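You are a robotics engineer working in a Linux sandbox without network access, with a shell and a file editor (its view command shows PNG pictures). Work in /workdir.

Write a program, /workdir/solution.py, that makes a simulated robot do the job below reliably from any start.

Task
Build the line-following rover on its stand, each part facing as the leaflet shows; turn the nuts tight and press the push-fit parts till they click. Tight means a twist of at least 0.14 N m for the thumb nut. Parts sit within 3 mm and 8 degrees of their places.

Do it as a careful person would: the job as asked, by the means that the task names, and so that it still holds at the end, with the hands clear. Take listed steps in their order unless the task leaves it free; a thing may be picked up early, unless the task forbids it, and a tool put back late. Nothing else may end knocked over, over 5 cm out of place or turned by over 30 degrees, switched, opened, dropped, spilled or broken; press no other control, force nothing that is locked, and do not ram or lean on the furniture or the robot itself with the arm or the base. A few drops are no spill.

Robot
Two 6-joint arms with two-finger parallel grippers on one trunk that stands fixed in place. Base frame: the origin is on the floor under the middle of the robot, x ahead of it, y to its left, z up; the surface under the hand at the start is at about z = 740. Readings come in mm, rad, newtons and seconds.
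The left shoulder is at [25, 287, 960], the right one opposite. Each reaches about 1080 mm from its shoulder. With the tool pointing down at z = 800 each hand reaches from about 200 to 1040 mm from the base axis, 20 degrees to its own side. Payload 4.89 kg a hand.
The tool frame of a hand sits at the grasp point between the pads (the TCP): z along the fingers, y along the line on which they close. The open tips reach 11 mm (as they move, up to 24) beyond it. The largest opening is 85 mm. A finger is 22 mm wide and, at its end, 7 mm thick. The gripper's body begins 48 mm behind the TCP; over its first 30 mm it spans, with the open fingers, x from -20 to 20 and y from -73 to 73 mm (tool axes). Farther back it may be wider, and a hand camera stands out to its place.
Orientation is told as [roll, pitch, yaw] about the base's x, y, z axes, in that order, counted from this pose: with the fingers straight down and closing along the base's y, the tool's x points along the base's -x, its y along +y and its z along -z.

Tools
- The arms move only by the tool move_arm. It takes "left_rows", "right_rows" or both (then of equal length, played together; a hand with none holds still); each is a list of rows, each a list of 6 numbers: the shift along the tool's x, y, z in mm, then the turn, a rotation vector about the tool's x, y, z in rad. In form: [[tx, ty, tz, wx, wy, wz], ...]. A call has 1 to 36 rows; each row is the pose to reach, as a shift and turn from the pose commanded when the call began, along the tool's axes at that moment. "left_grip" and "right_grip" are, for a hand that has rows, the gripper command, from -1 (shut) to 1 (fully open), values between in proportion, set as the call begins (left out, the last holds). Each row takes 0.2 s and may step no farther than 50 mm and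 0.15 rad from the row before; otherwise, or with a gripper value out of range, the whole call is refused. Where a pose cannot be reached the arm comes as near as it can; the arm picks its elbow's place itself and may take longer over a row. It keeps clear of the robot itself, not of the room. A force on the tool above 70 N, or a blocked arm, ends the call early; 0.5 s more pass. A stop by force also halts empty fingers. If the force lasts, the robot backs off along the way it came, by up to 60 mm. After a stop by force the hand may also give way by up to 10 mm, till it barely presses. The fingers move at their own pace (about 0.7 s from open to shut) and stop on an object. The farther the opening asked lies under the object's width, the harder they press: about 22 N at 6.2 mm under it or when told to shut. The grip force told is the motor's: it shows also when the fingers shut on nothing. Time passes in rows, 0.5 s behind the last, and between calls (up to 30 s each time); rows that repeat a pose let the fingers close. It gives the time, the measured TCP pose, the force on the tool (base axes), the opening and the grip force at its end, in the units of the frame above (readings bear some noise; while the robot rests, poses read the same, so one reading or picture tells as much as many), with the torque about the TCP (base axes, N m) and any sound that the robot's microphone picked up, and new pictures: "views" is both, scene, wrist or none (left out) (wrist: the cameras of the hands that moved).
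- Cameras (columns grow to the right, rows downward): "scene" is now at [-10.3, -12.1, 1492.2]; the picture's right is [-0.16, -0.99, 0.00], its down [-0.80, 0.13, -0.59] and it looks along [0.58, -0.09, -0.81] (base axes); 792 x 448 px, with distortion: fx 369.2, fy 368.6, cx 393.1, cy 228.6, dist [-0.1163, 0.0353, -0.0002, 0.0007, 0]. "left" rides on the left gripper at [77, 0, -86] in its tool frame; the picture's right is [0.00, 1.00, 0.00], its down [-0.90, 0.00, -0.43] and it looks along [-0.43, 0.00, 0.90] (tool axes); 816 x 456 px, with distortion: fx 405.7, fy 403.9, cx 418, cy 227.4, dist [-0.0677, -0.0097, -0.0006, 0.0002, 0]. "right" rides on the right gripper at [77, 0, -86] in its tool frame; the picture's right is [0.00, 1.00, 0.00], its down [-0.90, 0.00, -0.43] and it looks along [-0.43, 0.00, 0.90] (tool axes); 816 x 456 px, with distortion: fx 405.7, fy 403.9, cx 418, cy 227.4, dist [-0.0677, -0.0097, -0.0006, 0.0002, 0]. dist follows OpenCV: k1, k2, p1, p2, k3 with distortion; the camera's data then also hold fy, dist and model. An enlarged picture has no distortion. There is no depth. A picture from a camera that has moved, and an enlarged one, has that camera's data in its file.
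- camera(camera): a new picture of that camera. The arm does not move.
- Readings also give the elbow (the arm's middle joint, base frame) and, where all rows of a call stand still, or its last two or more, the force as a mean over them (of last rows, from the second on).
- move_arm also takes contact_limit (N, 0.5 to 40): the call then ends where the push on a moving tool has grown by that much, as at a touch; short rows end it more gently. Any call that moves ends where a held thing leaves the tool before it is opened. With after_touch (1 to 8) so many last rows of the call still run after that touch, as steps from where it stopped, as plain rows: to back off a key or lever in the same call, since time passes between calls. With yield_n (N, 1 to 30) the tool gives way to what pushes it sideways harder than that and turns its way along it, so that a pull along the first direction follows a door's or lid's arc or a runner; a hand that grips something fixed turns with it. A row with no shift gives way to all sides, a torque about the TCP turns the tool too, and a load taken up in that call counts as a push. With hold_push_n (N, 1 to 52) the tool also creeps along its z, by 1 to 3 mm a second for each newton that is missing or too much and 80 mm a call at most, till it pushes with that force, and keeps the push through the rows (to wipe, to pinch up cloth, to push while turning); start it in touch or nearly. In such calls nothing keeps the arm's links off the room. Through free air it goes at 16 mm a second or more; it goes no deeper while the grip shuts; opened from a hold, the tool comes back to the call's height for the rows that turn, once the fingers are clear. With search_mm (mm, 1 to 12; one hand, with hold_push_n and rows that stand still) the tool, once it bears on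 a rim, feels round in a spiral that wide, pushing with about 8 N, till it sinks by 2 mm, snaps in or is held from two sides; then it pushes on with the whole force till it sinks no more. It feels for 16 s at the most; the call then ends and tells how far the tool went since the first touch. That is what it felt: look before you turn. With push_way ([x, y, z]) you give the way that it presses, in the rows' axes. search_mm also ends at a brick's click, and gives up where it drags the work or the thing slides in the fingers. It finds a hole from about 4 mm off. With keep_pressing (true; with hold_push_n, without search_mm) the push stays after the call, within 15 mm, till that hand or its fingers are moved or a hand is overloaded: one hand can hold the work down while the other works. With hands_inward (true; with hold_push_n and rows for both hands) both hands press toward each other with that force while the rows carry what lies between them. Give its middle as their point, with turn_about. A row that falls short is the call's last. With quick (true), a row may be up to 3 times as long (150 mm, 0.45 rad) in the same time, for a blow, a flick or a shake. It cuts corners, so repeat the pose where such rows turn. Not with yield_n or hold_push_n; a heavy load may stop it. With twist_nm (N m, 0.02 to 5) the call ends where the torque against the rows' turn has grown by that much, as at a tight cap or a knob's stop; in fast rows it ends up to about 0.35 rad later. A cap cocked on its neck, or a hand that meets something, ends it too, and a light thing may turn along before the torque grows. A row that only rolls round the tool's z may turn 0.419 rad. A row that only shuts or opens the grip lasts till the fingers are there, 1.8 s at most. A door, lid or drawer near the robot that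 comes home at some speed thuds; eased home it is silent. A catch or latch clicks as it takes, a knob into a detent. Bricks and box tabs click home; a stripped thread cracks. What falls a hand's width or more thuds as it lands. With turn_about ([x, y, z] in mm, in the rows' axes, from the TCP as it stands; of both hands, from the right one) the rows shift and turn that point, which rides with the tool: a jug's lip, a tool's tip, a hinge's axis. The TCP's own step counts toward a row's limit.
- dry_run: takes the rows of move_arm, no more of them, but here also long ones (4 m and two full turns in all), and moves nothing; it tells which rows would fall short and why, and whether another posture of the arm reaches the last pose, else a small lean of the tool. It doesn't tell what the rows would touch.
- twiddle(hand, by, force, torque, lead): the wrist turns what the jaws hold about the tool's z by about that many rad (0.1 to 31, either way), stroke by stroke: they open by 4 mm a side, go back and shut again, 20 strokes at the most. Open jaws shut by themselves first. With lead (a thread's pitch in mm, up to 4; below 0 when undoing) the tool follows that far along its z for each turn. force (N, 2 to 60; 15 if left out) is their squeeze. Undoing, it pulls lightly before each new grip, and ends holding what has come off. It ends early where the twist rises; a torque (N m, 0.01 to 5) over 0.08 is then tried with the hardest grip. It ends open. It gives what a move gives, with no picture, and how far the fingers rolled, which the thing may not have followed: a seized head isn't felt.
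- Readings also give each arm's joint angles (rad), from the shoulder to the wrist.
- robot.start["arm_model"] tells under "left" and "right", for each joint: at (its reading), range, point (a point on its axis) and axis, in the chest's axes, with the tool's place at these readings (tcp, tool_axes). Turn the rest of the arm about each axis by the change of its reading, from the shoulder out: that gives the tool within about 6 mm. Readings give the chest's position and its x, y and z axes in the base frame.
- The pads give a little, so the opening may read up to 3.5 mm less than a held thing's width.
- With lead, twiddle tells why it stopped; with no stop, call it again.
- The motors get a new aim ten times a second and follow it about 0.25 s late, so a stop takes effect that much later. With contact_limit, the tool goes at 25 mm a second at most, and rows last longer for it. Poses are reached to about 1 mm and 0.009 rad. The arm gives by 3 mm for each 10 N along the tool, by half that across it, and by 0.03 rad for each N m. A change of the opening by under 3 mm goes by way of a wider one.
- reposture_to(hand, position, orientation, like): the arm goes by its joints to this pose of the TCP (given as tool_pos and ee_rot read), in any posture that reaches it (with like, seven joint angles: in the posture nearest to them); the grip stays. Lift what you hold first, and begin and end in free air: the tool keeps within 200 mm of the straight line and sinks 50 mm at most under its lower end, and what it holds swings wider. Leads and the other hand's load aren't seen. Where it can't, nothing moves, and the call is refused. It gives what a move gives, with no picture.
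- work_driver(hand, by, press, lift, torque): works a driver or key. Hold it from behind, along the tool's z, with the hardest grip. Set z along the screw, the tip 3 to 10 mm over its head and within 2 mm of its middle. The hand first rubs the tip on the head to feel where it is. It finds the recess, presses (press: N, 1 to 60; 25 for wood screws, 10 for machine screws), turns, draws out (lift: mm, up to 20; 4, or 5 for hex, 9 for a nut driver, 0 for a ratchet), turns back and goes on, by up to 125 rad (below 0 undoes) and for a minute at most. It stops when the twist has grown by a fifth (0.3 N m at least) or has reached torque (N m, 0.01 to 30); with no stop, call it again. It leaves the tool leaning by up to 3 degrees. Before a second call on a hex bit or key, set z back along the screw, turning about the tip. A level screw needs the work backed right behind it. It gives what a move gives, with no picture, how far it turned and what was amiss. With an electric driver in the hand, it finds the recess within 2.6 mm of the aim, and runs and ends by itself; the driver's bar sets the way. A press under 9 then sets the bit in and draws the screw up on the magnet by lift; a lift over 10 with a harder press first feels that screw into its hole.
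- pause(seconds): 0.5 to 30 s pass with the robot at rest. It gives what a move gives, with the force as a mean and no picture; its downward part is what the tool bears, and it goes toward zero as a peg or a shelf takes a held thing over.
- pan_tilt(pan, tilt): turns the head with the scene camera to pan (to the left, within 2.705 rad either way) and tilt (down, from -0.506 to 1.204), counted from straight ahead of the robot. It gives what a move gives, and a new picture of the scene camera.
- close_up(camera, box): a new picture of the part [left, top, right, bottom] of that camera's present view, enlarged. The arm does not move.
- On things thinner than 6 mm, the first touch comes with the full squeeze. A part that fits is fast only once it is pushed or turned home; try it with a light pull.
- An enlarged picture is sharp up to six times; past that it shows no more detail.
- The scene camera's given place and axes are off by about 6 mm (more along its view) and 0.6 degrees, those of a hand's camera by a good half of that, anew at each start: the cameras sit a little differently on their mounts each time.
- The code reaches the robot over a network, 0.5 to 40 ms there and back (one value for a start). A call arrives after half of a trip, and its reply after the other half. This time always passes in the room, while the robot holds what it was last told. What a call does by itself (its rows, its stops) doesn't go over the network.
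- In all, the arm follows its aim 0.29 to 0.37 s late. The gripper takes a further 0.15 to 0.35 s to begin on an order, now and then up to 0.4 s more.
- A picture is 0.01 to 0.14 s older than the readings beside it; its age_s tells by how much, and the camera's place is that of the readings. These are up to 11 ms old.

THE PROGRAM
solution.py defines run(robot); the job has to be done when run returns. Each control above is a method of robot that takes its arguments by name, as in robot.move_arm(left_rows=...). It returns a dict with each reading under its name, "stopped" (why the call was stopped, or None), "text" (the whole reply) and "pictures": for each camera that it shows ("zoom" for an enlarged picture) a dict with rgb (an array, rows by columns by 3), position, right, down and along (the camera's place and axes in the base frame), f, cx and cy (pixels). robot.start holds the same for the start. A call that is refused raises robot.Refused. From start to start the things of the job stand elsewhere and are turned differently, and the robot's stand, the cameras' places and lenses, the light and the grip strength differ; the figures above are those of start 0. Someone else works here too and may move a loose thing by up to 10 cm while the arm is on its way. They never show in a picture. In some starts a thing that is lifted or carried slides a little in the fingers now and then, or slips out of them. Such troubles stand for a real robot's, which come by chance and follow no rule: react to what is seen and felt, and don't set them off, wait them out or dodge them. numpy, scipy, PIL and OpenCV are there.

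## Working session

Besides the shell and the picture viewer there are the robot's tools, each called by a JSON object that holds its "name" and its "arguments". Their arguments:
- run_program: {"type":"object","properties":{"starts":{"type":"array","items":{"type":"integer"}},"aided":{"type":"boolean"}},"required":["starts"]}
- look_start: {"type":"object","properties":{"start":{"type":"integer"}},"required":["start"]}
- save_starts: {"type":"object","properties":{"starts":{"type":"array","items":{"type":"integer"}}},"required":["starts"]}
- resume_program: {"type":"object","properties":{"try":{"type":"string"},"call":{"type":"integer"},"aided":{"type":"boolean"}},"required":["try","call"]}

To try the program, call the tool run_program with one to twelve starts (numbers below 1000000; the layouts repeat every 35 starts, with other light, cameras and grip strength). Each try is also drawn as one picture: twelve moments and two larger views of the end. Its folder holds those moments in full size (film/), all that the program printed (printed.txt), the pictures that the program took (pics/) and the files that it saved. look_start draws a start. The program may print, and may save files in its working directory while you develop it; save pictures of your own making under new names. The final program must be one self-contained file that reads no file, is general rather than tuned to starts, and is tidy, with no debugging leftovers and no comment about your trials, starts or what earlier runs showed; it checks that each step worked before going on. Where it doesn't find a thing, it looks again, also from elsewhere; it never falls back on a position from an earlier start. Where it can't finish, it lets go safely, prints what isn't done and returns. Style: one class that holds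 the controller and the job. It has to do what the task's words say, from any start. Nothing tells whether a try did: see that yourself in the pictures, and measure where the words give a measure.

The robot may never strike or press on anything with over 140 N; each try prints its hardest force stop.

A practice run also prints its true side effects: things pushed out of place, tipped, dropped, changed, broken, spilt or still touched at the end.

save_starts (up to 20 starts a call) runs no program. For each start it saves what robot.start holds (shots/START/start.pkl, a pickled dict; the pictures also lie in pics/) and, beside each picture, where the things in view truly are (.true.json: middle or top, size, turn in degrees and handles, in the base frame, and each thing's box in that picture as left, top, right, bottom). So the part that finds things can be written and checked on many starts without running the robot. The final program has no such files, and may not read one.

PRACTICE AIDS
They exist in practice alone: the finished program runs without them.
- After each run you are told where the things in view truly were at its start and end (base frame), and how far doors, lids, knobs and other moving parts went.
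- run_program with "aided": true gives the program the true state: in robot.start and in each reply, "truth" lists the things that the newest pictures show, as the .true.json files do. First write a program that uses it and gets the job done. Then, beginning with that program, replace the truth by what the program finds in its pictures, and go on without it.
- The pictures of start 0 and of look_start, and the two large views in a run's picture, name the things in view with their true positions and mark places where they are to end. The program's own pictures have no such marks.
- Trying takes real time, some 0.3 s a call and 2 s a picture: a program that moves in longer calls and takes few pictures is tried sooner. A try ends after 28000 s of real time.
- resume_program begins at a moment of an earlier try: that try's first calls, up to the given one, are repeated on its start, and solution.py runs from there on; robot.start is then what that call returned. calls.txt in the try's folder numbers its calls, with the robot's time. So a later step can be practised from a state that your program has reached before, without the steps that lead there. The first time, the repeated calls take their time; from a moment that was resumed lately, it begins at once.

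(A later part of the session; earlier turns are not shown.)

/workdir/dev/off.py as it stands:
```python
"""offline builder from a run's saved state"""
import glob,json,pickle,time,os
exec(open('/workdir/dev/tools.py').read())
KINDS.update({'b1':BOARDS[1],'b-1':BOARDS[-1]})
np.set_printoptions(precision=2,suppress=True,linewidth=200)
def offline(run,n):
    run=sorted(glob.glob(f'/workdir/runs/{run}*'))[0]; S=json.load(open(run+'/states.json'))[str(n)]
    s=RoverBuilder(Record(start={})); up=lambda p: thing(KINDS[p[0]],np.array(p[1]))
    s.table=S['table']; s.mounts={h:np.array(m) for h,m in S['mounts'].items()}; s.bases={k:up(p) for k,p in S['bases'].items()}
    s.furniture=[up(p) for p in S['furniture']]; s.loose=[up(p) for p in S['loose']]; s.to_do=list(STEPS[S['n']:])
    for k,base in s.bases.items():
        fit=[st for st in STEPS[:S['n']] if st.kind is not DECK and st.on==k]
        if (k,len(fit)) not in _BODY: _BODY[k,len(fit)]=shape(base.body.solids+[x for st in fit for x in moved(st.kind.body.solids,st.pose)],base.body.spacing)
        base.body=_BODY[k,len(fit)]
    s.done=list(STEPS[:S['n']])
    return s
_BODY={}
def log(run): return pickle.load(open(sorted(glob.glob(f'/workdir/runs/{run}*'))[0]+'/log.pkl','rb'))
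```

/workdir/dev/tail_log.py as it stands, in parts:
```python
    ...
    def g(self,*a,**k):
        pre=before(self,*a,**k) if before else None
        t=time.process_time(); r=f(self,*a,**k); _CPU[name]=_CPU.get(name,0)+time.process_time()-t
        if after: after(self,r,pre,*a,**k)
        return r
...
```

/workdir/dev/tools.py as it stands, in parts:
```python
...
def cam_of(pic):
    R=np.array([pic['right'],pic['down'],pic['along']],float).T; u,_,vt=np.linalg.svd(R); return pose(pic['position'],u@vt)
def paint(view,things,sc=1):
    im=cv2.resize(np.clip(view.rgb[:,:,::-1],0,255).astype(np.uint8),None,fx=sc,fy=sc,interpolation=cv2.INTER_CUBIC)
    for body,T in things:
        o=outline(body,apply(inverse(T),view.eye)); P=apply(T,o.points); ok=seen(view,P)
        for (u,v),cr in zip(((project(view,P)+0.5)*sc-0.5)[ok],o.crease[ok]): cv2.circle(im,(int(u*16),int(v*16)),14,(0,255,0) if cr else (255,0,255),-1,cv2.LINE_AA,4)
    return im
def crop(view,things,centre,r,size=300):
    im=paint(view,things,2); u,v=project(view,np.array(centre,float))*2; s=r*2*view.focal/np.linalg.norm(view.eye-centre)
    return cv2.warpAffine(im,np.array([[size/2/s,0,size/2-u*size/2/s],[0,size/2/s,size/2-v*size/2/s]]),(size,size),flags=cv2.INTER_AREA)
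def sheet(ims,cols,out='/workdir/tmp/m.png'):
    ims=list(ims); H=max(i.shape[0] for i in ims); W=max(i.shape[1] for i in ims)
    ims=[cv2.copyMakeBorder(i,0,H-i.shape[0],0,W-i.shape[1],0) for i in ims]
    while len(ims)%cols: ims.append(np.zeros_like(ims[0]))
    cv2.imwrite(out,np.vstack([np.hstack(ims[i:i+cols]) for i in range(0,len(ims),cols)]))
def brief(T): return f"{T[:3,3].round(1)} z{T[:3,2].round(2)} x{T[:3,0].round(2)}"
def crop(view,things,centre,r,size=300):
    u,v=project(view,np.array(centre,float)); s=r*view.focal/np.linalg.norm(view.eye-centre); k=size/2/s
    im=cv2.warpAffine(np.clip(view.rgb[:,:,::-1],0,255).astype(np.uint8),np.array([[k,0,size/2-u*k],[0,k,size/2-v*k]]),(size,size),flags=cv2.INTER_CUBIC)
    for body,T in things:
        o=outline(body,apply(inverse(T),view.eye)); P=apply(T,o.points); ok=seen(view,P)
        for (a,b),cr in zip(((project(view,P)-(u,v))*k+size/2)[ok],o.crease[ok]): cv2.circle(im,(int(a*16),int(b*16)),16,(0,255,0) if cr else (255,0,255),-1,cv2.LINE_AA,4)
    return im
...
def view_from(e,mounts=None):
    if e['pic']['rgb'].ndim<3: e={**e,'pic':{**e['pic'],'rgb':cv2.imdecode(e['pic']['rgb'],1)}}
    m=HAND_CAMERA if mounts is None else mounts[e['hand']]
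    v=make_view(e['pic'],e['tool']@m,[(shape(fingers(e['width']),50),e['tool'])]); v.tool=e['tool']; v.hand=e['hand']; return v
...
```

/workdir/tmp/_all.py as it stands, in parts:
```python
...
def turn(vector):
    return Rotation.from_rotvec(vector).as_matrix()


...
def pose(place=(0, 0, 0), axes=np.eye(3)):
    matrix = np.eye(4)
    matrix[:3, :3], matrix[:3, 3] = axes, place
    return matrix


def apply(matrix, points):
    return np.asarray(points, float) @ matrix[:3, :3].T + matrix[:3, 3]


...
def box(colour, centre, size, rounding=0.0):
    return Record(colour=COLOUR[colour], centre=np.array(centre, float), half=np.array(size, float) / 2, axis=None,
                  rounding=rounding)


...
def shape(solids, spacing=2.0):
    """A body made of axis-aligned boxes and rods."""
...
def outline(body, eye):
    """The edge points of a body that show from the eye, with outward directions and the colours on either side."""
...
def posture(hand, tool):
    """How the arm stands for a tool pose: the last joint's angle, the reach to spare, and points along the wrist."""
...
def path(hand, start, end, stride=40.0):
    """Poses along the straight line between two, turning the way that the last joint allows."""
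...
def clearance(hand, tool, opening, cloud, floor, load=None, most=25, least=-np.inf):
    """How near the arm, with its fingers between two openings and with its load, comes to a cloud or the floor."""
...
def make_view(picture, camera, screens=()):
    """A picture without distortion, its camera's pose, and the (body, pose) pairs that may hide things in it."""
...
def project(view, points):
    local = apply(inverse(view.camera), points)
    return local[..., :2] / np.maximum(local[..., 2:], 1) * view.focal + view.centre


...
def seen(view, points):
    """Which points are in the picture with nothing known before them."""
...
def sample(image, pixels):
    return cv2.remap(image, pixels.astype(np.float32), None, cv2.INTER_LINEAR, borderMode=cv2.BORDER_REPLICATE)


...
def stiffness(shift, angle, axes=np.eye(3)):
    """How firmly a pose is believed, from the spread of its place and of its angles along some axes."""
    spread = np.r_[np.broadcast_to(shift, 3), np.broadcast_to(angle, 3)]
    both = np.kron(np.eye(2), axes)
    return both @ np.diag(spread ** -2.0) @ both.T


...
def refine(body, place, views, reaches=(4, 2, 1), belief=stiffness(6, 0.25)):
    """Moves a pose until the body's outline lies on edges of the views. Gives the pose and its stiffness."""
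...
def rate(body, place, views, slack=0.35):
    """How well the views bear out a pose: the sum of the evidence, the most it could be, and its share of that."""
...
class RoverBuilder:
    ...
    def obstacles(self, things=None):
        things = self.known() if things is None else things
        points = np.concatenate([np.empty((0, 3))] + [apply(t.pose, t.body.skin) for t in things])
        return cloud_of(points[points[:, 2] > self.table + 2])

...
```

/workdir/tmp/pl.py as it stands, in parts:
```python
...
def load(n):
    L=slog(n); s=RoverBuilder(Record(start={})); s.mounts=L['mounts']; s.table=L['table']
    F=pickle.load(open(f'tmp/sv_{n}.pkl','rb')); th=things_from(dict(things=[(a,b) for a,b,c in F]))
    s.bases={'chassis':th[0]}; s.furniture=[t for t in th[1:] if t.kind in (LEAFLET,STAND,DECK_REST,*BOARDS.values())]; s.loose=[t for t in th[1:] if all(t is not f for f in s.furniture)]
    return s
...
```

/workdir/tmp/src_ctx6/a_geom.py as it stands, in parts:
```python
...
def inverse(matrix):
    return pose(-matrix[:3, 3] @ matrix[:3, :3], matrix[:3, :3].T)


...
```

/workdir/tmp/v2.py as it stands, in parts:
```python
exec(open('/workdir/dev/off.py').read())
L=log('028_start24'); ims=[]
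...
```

View /workdir/tmp/m.png

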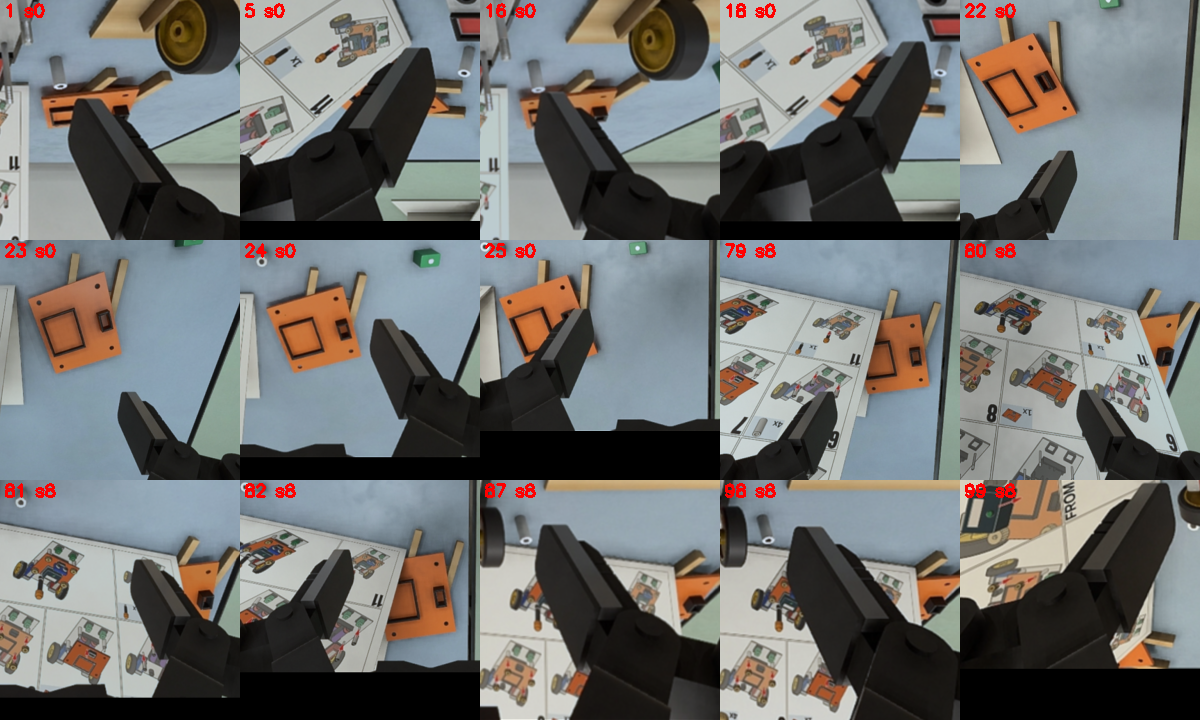

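View /workdir/runs/028_start24/film.png

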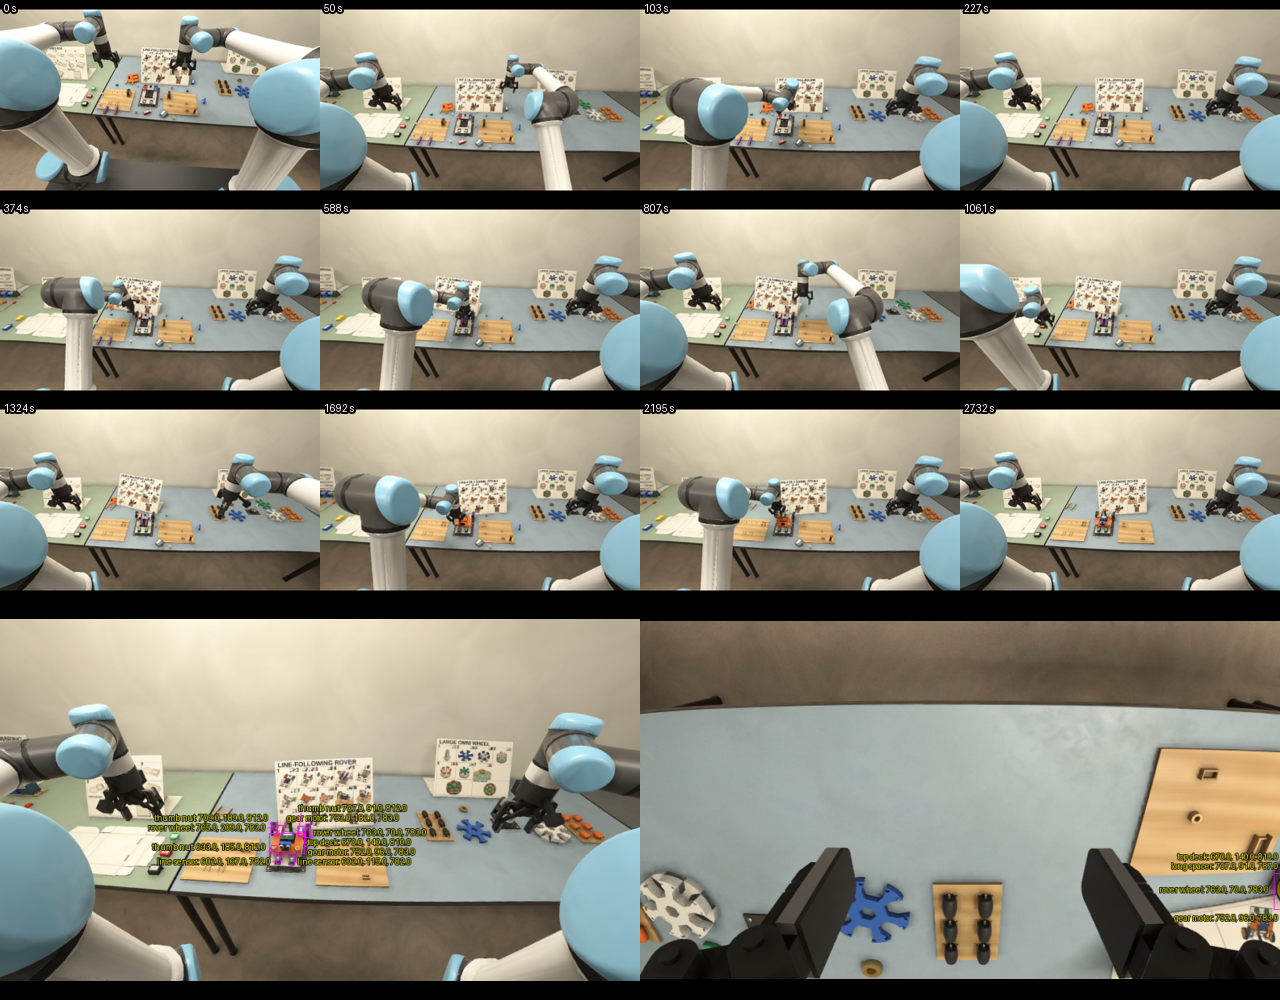

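```bash
cd /workdir && ls runs/028_start24 runs/028_start24/film; sed -n 1,10p runs/028_start24/trace.txt | cut -c1-220; python - <<'EOF'
import json,numpy as np
S=json.load(open('/workdir/runs/028_start24/states.json'))['0']
for n,T in S['furniture']: print(n,np.array(T)[:3].round(2).tolist())
EOF
```

```text
runs/028_start24:
calls.txt
film
film.png
log.pkl
pics
printed.txt
solution.py
states.json
trace.txt

runs/028_start24/film:
00_0s.png
01_50s.png
02_103s.png
03_227s.png
04_374s.png
05_588s.png
06_807s.png
07_1061s.png
08_1324s.png
09_1692s.png
10_2195s.png
11_2732s.png
[ 580s c72] chassis [685.  140.  771.9] z[ 0. -0.  1.] x[ 1. -0. -0.] [('left', array([ 0.46,  0.17, -4.56, -0.02,  0.18,  0.41])), ('right', array([-4.27, -1.42,  3.27, -0.16,  0.03, -0.39]))] missing {} weak [('thumb n
[ 580s c72] == 0 red motor
[ 617s c77]  locate red motor True [521.4 133.9 751.2] z[ 0. -0.  1.] x[ 0.48 -0.88 -0.  ] moved [0.23 0.01] views [30, 31] share 0.69 
[ 627s c77]  plan  left w 21.6 open 34.6 cost 0.0 take z [-0.  0. -1.] goal [744.6 183.  805.2] z[ 0. -0. -1.] x[-1.  0. -0.] spare 223
[ 637s c83]  take w 20.7 [ 0.68  0.   -0.02 -0.09  0.29  0.36] view 32
[ 644s c86]  aim held [ 0.24  0.02 -0.74  0.03  0.19 -0.33] base [-0.11 -0.15  0.28  0.04 -0.04 -0.03] view 33
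[ 650s c92]    adv 5.5 [0.1 0.6 7.2] 2.8:-1 [0.3 0.4 2.8] F [-0.4, -0.8, -1.2] w 20.7
[ 654s c96]    adv 22 [0.3 0.4 2.8] 2.0:1!touch 1.9:2 0.7:3!snap 0.8:1 [0.3 0.2 0.8] F [-0.8, -0.6, 1.2] w 20.7
[ 658s c100]  seated view 34 [ 0.26 -0.15  0.26 -0.58 -0.3   0.16] share 0.64 owed 0 base [ 0.59  0.11  0.16 -0.04  0.07 -0.04]
[ 658s c100] mem 287
leaflet [[0.87, -0.01, 0.49, 942.61], [0.02, 1.0, -0.01, 37.17], [-0.49, 0.02, 0.87, 874.99]]
stand [[1.0, 0.0, 0.0, 685.01], [-0.0, 1.0, -0.0, 139.99], [-0.0, 0.0, 1.0, 771.92]]
b1 [[1.0, -0.0, 0.0, 629.27], [0.0, 1.0, 0.0, 397.02], [-0.0, -0.0, 1.0, 747.71]]
b-1 [[1.0, -0.0, -0.0, 634.86], [0.0, 1.0, -0.0, -104.66], [0.0, 0.0, 1.0, 747.77]]
deck rest [[0.99, 0.11, 0.0, 854.91], [-0.11, 0.99, 0.0, 341.03], [-0.0, -0.0, 1.0, 746.38]]
```

```bash
cd /workdir && sed -n 98,114p runs/028_start24/calls.txt | cut -c1-250; cat > tmp/v3.py <<'EOF'
exec(open('/workdir/dev/off.py').read())
L=log('028_start24'); s=offline('028_start24',1); ims=[]; lf=s.furniture[0]
cl=s.obstacles([lf])
for n in (14,13,12,35,36,37,38,39,40):
    e=L['log'][n]; print(n,e['hand'],brief(e['tool']),'room',round(clearance(e['hand'],e['tool'],(85,85),cl,0,most=200)),'joints',posture(e['hand'],e['tool']).joints.round().tolist())
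    v=view_from(e,L['mounts']); im=cv2.resize(paint(v,[(lf.body,lf.pose)]),None,fx=0.52,fy=0.52); cv2.putText(im,f"{n}",(4,16),0,0.55,(0,0,255),2); ims.append(im)
sheet(ims,3)
EOF
python tmp/v3.py
```

```text
98 219.4 s move_arm
99 221.3 s move_arm
100 221.4 s close_up
101 226.8 s move_arm
102 232.0 s move_arm
103 232.9 s move_arm
104 233.0 s close_up
105 237.8 s move_arm
106 237.8 s close_up
107 248.6 s move_arm
108 248.6 s close_up
109 250.8 s move_arm
110 252.3 s move_arm
111 253.9 s move_arm
112 256.1 s move_arm
113 256.1 s close_up
114 261.5 s move_arm
14 right [ 586.5 -211.1  951.8] z[-0.35  0.   -0.94] x[-0.94 -0.    0.35] room 200 joints [[594.0, -356.0, 1213.0], [586.0, -290.0, 1213.0], [578.0, -223.0, 1213.0]]
13 right [587.3   0.2 950.4] z[-0.34 -0.   -0.94] x[-0.94 -0.    0.34] room 200 joints [[638.0, -161.0, 1209.0], [611.0, -99.0, 1209.0], [583.0, -38.0, 1209.0]]
12 right [711.9  -0.5 950.9] z[-0.34 -0.   -0.94] x[-0.94 -0.    0.34] room 192 joints [[753.0, -159.0, 1211.0], [730.0, -96.0, 1211.0], [706.0, -33.0, 1211.0]]
35 right [ 880.6 -237.2  863.5] z[-0. -0. -1.] x[-0.71 -0.71  0.  ] room 52 joints [[789.0, -376.0, 1106.0], [785.0, -309.0, 1106.0], [781.0, -243.0, 1106.0]]
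36 right [ 828.3 -155.7  905.3] z[ 0.21 -0.2  -0.96] x[-0.67  0.68 -0.29] room 74 joints [[713.0, -260.0, 1120.0], [697.0, -195.0, 1120.0], [681.0, -130.0, 1120.0]]
37 right [ 866.6 -217.9  829.6] z[ 0.26 -0.06 -0.96] x[-0.95  0.19 -0.26] room 24 joints [[723.0, -348.0, 1038.0], [715.0, -281.0, 1038.0], [708.0, -215.0, 1038.0]]
38 right [ 877.5 -225.3  862.9] z[ 0.  0. -1.] x[-1.   -0.01 -0.  ] room 39 joints [[787.0, -367.0, 1105.0], [782.0, -300.0, 1105.0], [777.0, -234.0, 1105.0]]
39 right [ 929.  -259.2  926.7] z[-0. -0. -1.] x[ 0.71 -0.71 -0.  ] room 24 joints [[834.0, -396.0, 1169.0], [832.0, -329.0, 1169.0], [830.0, -262.0, 1169.0]]
40 right [ 868.8 -217.8  826. ] z[ 0.25 -0.05 -0.97] x[ 0.95 -0.19  0.25] room 20 joints [[727.0, -349.0, 1036.0], [720.0, -282.0, 1036.0], [712.0, -216.0, 1036.0]]
```

View /workdir/tmp/m.png

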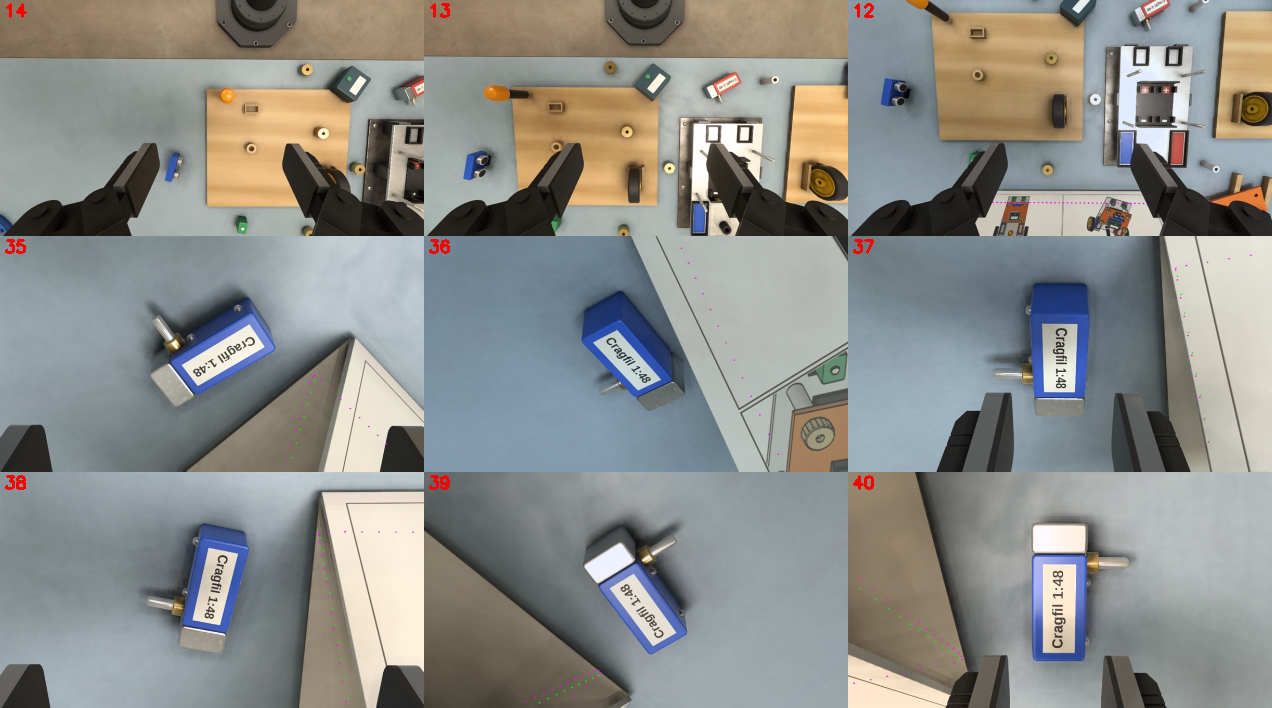

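```bash
cd /workdir && cat > tmp/v4.py <<'EOF'
exec(open('/workdir/dev/off.py').read())
ims=[]
for st in (20,21,22,23,24,25,26,27,28,29):
    run=f'028_start{st}'; s=offline(run,0); lf=s.furniture[0]; print(st,brief(lf.pose),(lf.pose-s.chassis)[:2,3].round())
print(sorted(glob.glob('/workdir/runs/028_start24/pics/*'))[:12])
EOF
python tmp/v4.py; ls shots/24 shots/0 2>/dev/null | head; cat dev/truth.py
```

```text
20 [ 927.  -138.6  866.5] z[ 0.57 -0.03  0.82] x[ 0.82 -0.07 -0.57] [ 292. -129.]
21 [ 906.6 -159.7  866.6] z[ 0.5  -0.02  0.86] x[ 0.86 -0.03 -0.5 ] [ 272. -149.]
22 [885.7  53.3 865.7] z[0.52 0.04 0.85] x[ 0.85  0.08 -0.53] [301. -87.]
23 [1044.5 -111.8  863.6] z[ 0.52 -0.02  0.86] x[ 0.85 -0.05 -0.52] [ 260. -102.]
24 [942.6  37.2 875. ] z[ 0.49 -0.01  0.87] x[ 0.87  0.02 -0.49] [ 258. -103.]
25 [999.6 -44.5 859.7] z[0.51 0.02 0.86] x[ 0.85  0.14 -0.51] [ 265. -134.]
26 [ 847.5 -124.9  872.2] z[ 0.51 -0.03  0.86] x[ 0.86 -0.01 -0.51] [ 263. -115.]
27 [ 984.5 -176.5  864.4] z[ 0.51 -0.06  0.86] x[ 0.85 -0.1  -0.51] [ 300. -117.]
28 [ 922.6 -179.9  871.2] z[ 0.51 -0.05  0.86] x[ 0.86 -0.02 -0.51] [ 237. -170.]
29 [1005.8 -132.6  862.6] z[ 0.51 -0.    0.86] x[ 0.86  0.05 -0.51] [ 271. -123.]
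['/workdir/runs/028_start24/pics/000_left.json', '/workdir/runs/028_start24/pics/000_left.png', '/workdir/runs/028_start24/pics/000_right.json', '/workdir/runs/028_start24/pics/000_right.png', '/workdir/runs/028_start24/pics/000_scene.json', '/workdir/runs/028_start24/pics/000_scene.png', '/workdir/runs/028_start24/pics/004_scene.json', '/workdir/runs/028_start24/pics/004_scene.png', '/workdir/runs/028_start24/pics/005_zoom.json', '/workdir/runs/028_start24/pics/005_zoom.png', '/workdir/runs/028_start24/pics/006_scene.json', '/workdir/runs/028_start24/pics/006_scene.png']
shots/0:
pics
start.pkl
import glob,json,numpy as np
def truth(n):
    T={}
    for f in glob.glob(f'/workdir/shots/{n}/pics/*.true.json'):
        for t in json.load(open(f))['things']: T[(t['name'],tuple(t['centre']))]=t
    return T
```

```bash
cd /workdir && cat > tmp/v4.py <<'EOF'
exec(open('/workdir/dev/off.py').read())
def pic(run,name):
    d=sorted(glob.glob(f'/workdir/runs/{run}*'))[0]; J=json.load(open(f'{d}/pics/{name}.json')); J['rgb']=cv2.imread(f'{d}/pics/{name}.png')[:,:,::-1].copy(); return J
if __name__=='__main__':
  ims=[]
  for st in (20,22,23,24,25,28):
    run=f'028_start{st}'; s=offline(run,0); lf=s.furniture[0]
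    names=[os.path.basename(f)[:-4] for f in sorted(glob.glob(f'/workdir/runs/{run}/pics/*_zoom.png'))[:2]]
    p=pic(run,names[1]); v=make_view(p,cam_of(p)); ims.append(crop(v,[(lf.body,lf.pose)],lf.pose[:3,3],300,420))
  sheet(ims,3)
EOF
python tmp/v4.py
```

```text
(no output)
```

View /workdir/tmp/m.png

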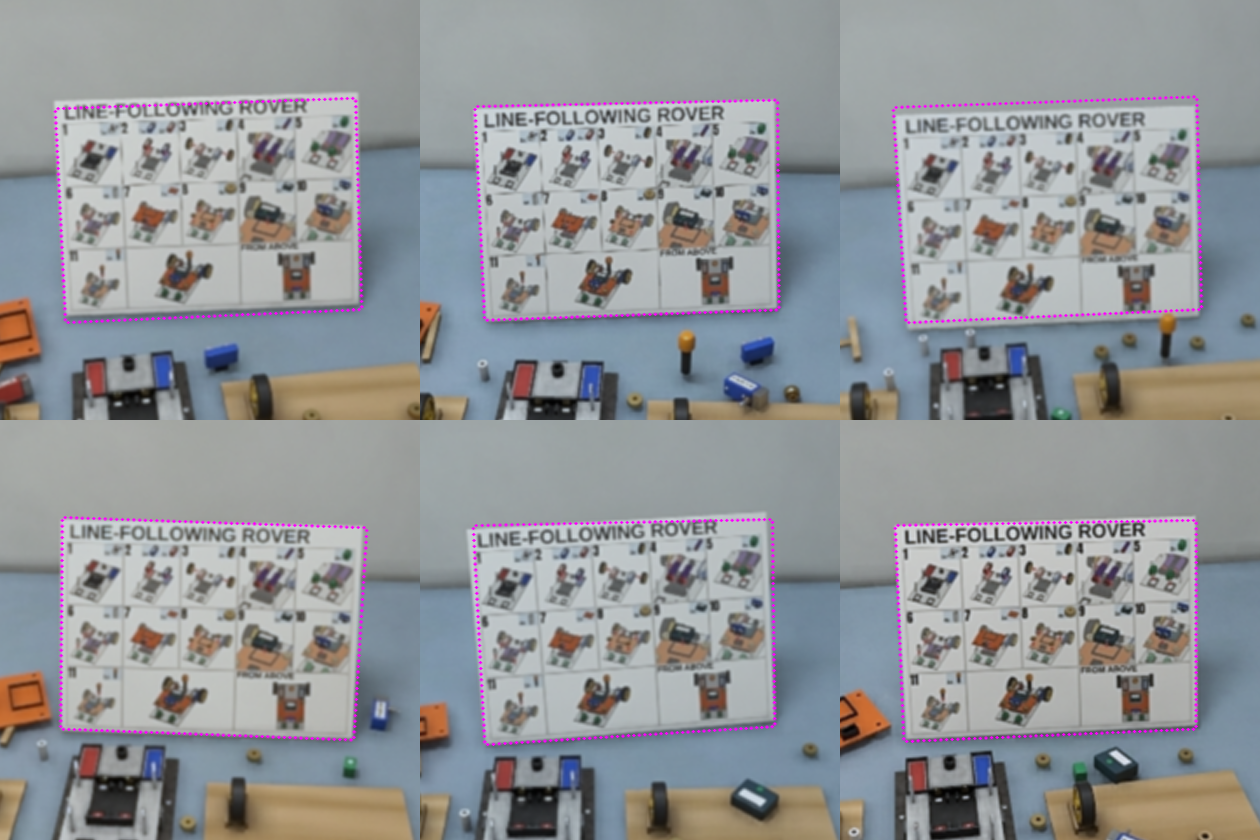

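```bash
cd /workdir && cat > tmp/v5.py <<'EOF'
exec(open('/workdir/dev/off.py').read())
run='028_start22'; s=offline(run,0); lf=s.furniture[0]; L=log(run); ims=[]
for n,e in enumerate(L['log'][:30]):
    v=view_from(e,L['mounts']); o=outline(lf.body,apply(inverse(lf.pose),v.eye)); k=seen(v,apply(lf.pose,o.points)).mean()
    if k>0.15:
        im=cv2.resize(paint(v,[(lf.body,lf.pose)]),None,fx=0.52,fy=0.52); cv2.putText(im,f"{n} {k:.2f}",(4,16),0,0.55,(0,0,255),2); ims.append(im)
sheet(ims[:12],3); print(len(ims))
EOF
python tmp/v5.py
```

```text
19
```

View /workdir/tmp/m.png

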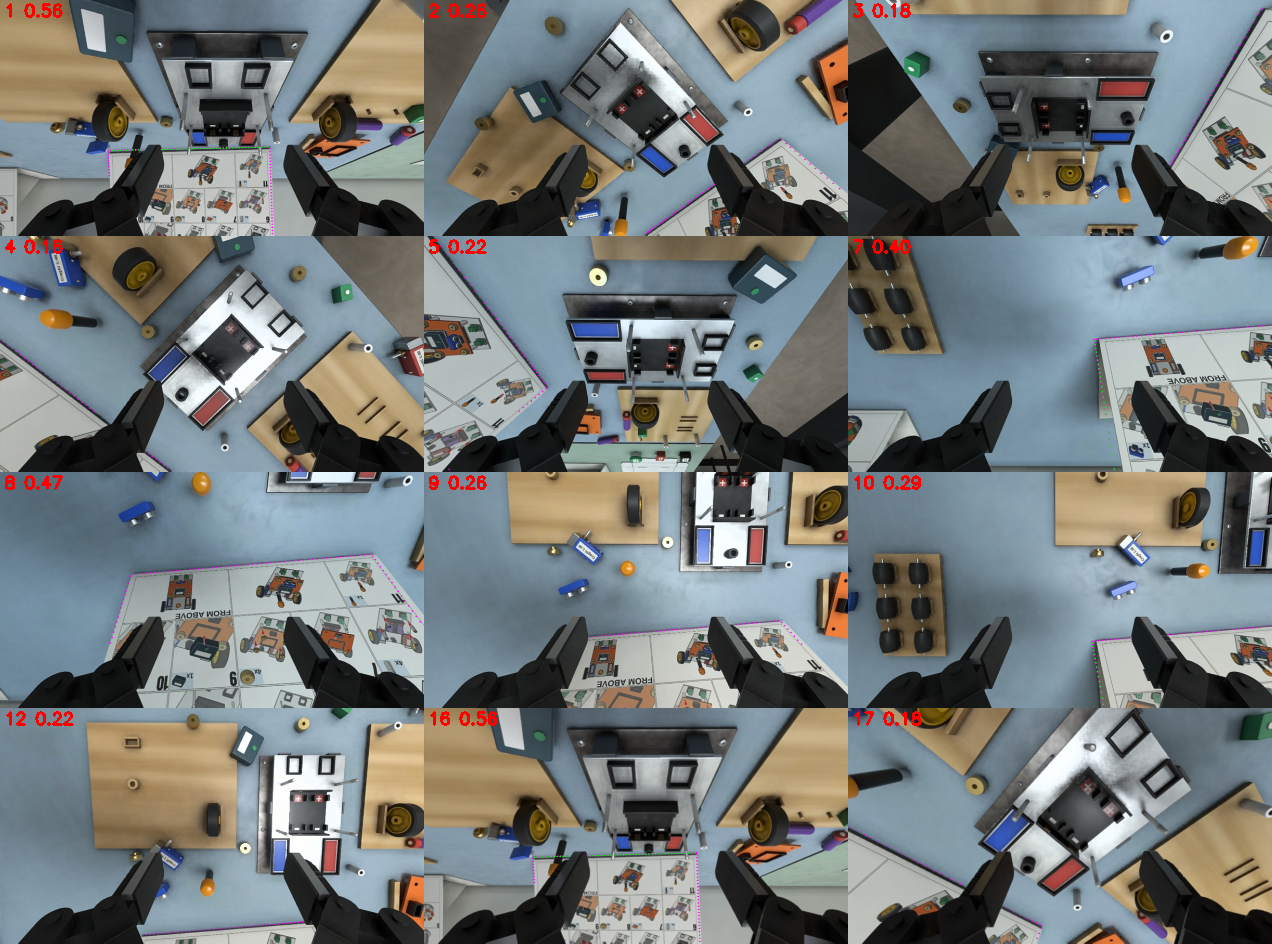

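```bash
cd /workdir && cat > tmp/v6.py <<'EOF'
exec(open('/workdir/dev/off.py').read())
for st in (22,24,20,28):
    run=f'028_start{st}'; s=offline(run,0); lf=s.furniture[0]; L=log(run)
    V=[view_from(e,L['mounts']) for e in L['log'][:30]]
    V=[v for v in V if seen(v,apply(lf.pose,outline(lf.body,apply(inverse(lf.pose),v.eye)).points)).mean()>0.15]
    bottom=apply(lf.pose,(0,0,-151.5)); yaw=np.arctan2(lf.pose[1,0],lf.pose[0,0])
    for w in (426,432,438,444,450):
        body=shape([box('white',(1,0,151.5),(2,w,303))],8.0); best=None
        for dx in (-15,0,10):
            P=pose(np.r_[bottom[:2]+(dx,0),s.table+1],turn(Z*yaw)@turn(Y*0.53))
            P=refine(body,P,V,(14,8,4,2),stiffness((20,20,0.3),(0.001,0.02,0.2)))[0]; f=rate(body,P,V,1.0)
            e=rate(shape([box('any',(1,0,151.5),(2,w,303))],8.0),P,V,1.0)
            if best is None or e.total>best[0].total: best=e,f
        e,f=best; print(st,w,round(e.total),round(f.share,2),brief(e.pose),'tilt',np.degrees(np.arccos(e.pose[2,2])).round(1),'table',round(s.table,1))
EOF
python tmp/v6.py
```

```text
22 426 108 0.14 [802.7  47.6 745.4] z[0.5  0.04 0.86] x[ 0.86  0.08 -0.5 ] tilt 30.2 table 740.1
22 432 89 0.14 [802.9  44.4 745.4] z[0.49 0.04 0.87] x[ 0.87  0.08 -0.49] tilt 29.4 table 740.1
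22 438 107 0.13 [802.9  45.2 745.3] z[0.67 0.06 0.74] x[ 0.73  0.07 -0.68] tilt 42.5 table 740.1
22 444 164 0.12 [803.2  42.4 745.3] z[0.68 0.06 0.73] x[ 0.72  0.07 -0.69] tilt 43.4 table 740.1
22 450 157 0.12 [803.4  39.6 745.3] z[0.7  0.06 0.71] x[ 0.7   0.07 -0.71] tilt 45.0 table 740.1
24 426 45 0.21 [842.4  34.2 746. ] z[0.61 0.   0.79] x[ 0.79 -0.   -0.61] tilt 37.4 table 739.9
24 432 43 0.21 [842.4  37.7 746. ] z[0.59 0.   0.8 ] x[ 0.8  -0.   -0.59] tilt 36.4 table 739.9
24 438 48 0.21 [842.4  39.9 745.9] z[0.57 0.   0.82] x[ 0.82 -0.01 -0.57] tilt 35.0 table 739.9
24 444 59 0.21 [842.4  42.4 745.9] z[0.52 0.   0.85] x[ 0.85 -0.   -0.52] tilt 31.6 table 739.9
24 450 0 0.2 [842.4  41.1 745.9] z[0.59 0.   0.8 ] x[ 0.8  -0.   -0.59] tilt 36.4 table 739.9
20 426 131 0.28 [ 835.4 -139.3  745.6] z[ 0.51 -0.04  0.86] x[ 0.86 -0.07 -0.51] tilt 30.5 table 739.7
20 432 116 0.28 [ 835.5 -142.5  745.1] z[ 0.5  -0.04  0.87] x[ 0.86 -0.07 -0.5 ] tilt 30.1 table 739.7
20 438 126 0.25 [ 835.8 -135.2  745.8] z[ 0.63 -0.05  0.78] x[ 0.77 -0.07 -0.63] tilt 39.2 table 739.7
20 444 112 0.25 [ 836.  -132.5  745.8] z[ 0.65 -0.05  0.76] x[ 0.76 -0.07 -0.65] tilt 40.4 table 739.7
20 450 110 0.23 [ 836.3 -128.9  745.7] z[ 0.62 -0.05  0.78] x[ 0.78 -0.07 -0.63] tilt 38.8 table 739.7
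28 426 104 0.11 [ 842.3 -163.9  745.7] z[ 0.53 -0.04  0.85] x[ 0.84 -0.04 -0.53] tilt 32.2 table 739.8
28 432 102 0.12 [ 842.3 -167.1  745.5] z[ 0.51 -0.03  0.86] x[ 0.86 -0.05 -0.51] tilt 30.5 table 739.8
28 438 70 0.09 [ 843.1 -170.1  743.8] z[ 0.55 -0.04  0.83] x[ 0.83 -0.03 -0.55] tilt 33.4 table 739.8
28 444 113 0.11 [ 841.6 -173.2  745.9] z[ 0.5  -0.03  0.87] x[ 0.86 -0.05 -0.5 ] tilt 30.0 table 739.8
28 450 111 0.11 [ 841.5 -176.2  745.9] z[ 0.5  -0.03  0.87] x[ 0.86 -0.05 -0.5 ] tilt 30.0 table 739.8
```

```bash
cd /workdir && cat > tmp/v7.py <<'EOF'
exec(open('/workdir/dev/off.py').read())
ims=[]
for st,b,yaw in ((22,(802.7,47.6,745.4),0.092),(28,(841.6,-173.2,745.9),-0.058)):
    run=f'028_start{st}'; L=log(run)
    P=pose(b,turn(Z*yaw)@turn(Y*np.radians(30)))
    ys,zs=np.meshgrid(np.arange(260,-260,-1.0),np.arange(330,-30,-1.0)); G=apply(P,np.stack([0*ys,ys,zs],-1))
    acc=[];
    for e in L['log'][:30]:
        v=view_from(e,L['mounts']); ok=seen(v,G[::4,::4].reshape(-1,3)).reshape(90,130); ok=cv2.erode(cv2.resize(ok.astype(np.uint8),(520,360),interpolation=0),np.ones((21,21)))>0
        im=sample(v.lab,project(v,G)); g=np.hypot(cv2.Sobel(im[...,0],5,1,0),cv2.Sobel(im[...,0],5,0,1)); g[~ok]=np.nan; acc.append(g)
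    m=np.nan_to_num(np.nanmean(acc,0)); ims.append(cv2.cvtColor(np.clip(m*6,0,255).astype(np.uint8),cv2.COLOR_GRAY2BGR))
    for lo,hi in ((270,320),(200,260),(120,180)):
        p=m[lo:hi].mean(0); pk=[(260-i,round(p[i])) for i in range(1,519) if p[i]>p[i-1] and p[i]>=p[i+1] and p[i]>4 and abs(260-i)>195]; print(st,'z',330-hi,330-lo,pk)
    p=m[:,150:370].mean(1); print([(330-i,round(p[i])) for i in range(1,359) if p[i]>p[i-1] and p[i]>=p[i+1] and p[i]>4 and (i>300 or i<60)])
sheet(ims,2)
EOF
python tmp/v7.py 2>/dev/null
```

```text
22 z 10 60 [(256, 10), (253, 9), (250, 9), (247, 10), (232, 6), (227, 6), (220, 6), (216, 16), (213, 35), (205, 22), (202, 25), (-196, 30), (-199, 30), (-207, 88), (-214, 13), (-224, 6)]
22 z 70 130 [(246, 4), (241, 4), (238, 5), (234, 5), (231, 5), (219, 22), (213, 35), (204, 25), (201, 38), (198, 41), (-199, 52), (-207, 90), (-218, 14), (-224, 28)]
22 z 150 210 [(212, 29), (204, 26), (202, 43), (199, 31), (197, 31), (-196, 32), (-199, 29), (-207, 41)]
[(25, 14), (21, 15), (14, 11), (8, 35), (6, 28), (0, 119), (-4, 50), (-12, 7), (-19, 5)]
28 z 10 60 [(255, 18), (245, 16), (240, 16), (231, 14), (227, 14), (222, 62), (214, 27), (212, 26), (197, 28), (-198, 58), (-206, 6), (-209, 7), (-213, 6)]
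28 z 70 130 [(257, 8), (246, 14), (243, 14), (232, 8), (227, 6), (222, 42), (214, 25), (210, 40), (207, 43), (204, 44), (201, 57), (-198, 66), (-205, 5), (-227, 14), (-230, 14), (-240, 6), (-242, 6), (-246, 6), (-257, 4)]
28 z 150 210 [(259, 7), (255, 5), (252, 5), (246, 6), (241, 6), (236, 6), (234, 6), (230, 6), (221, 31), (211, 46), (207, 32), (204, 39), (197, 17), (-197, 97), (-212, 19), (-232, 7), (-240, 11), (-246, 19)]
[(24, 16), (22, 15), (15, 12), (8, 27), (6, 23), (0, 95), (-3, 43), (-10, 6), (-28, 5)]
```

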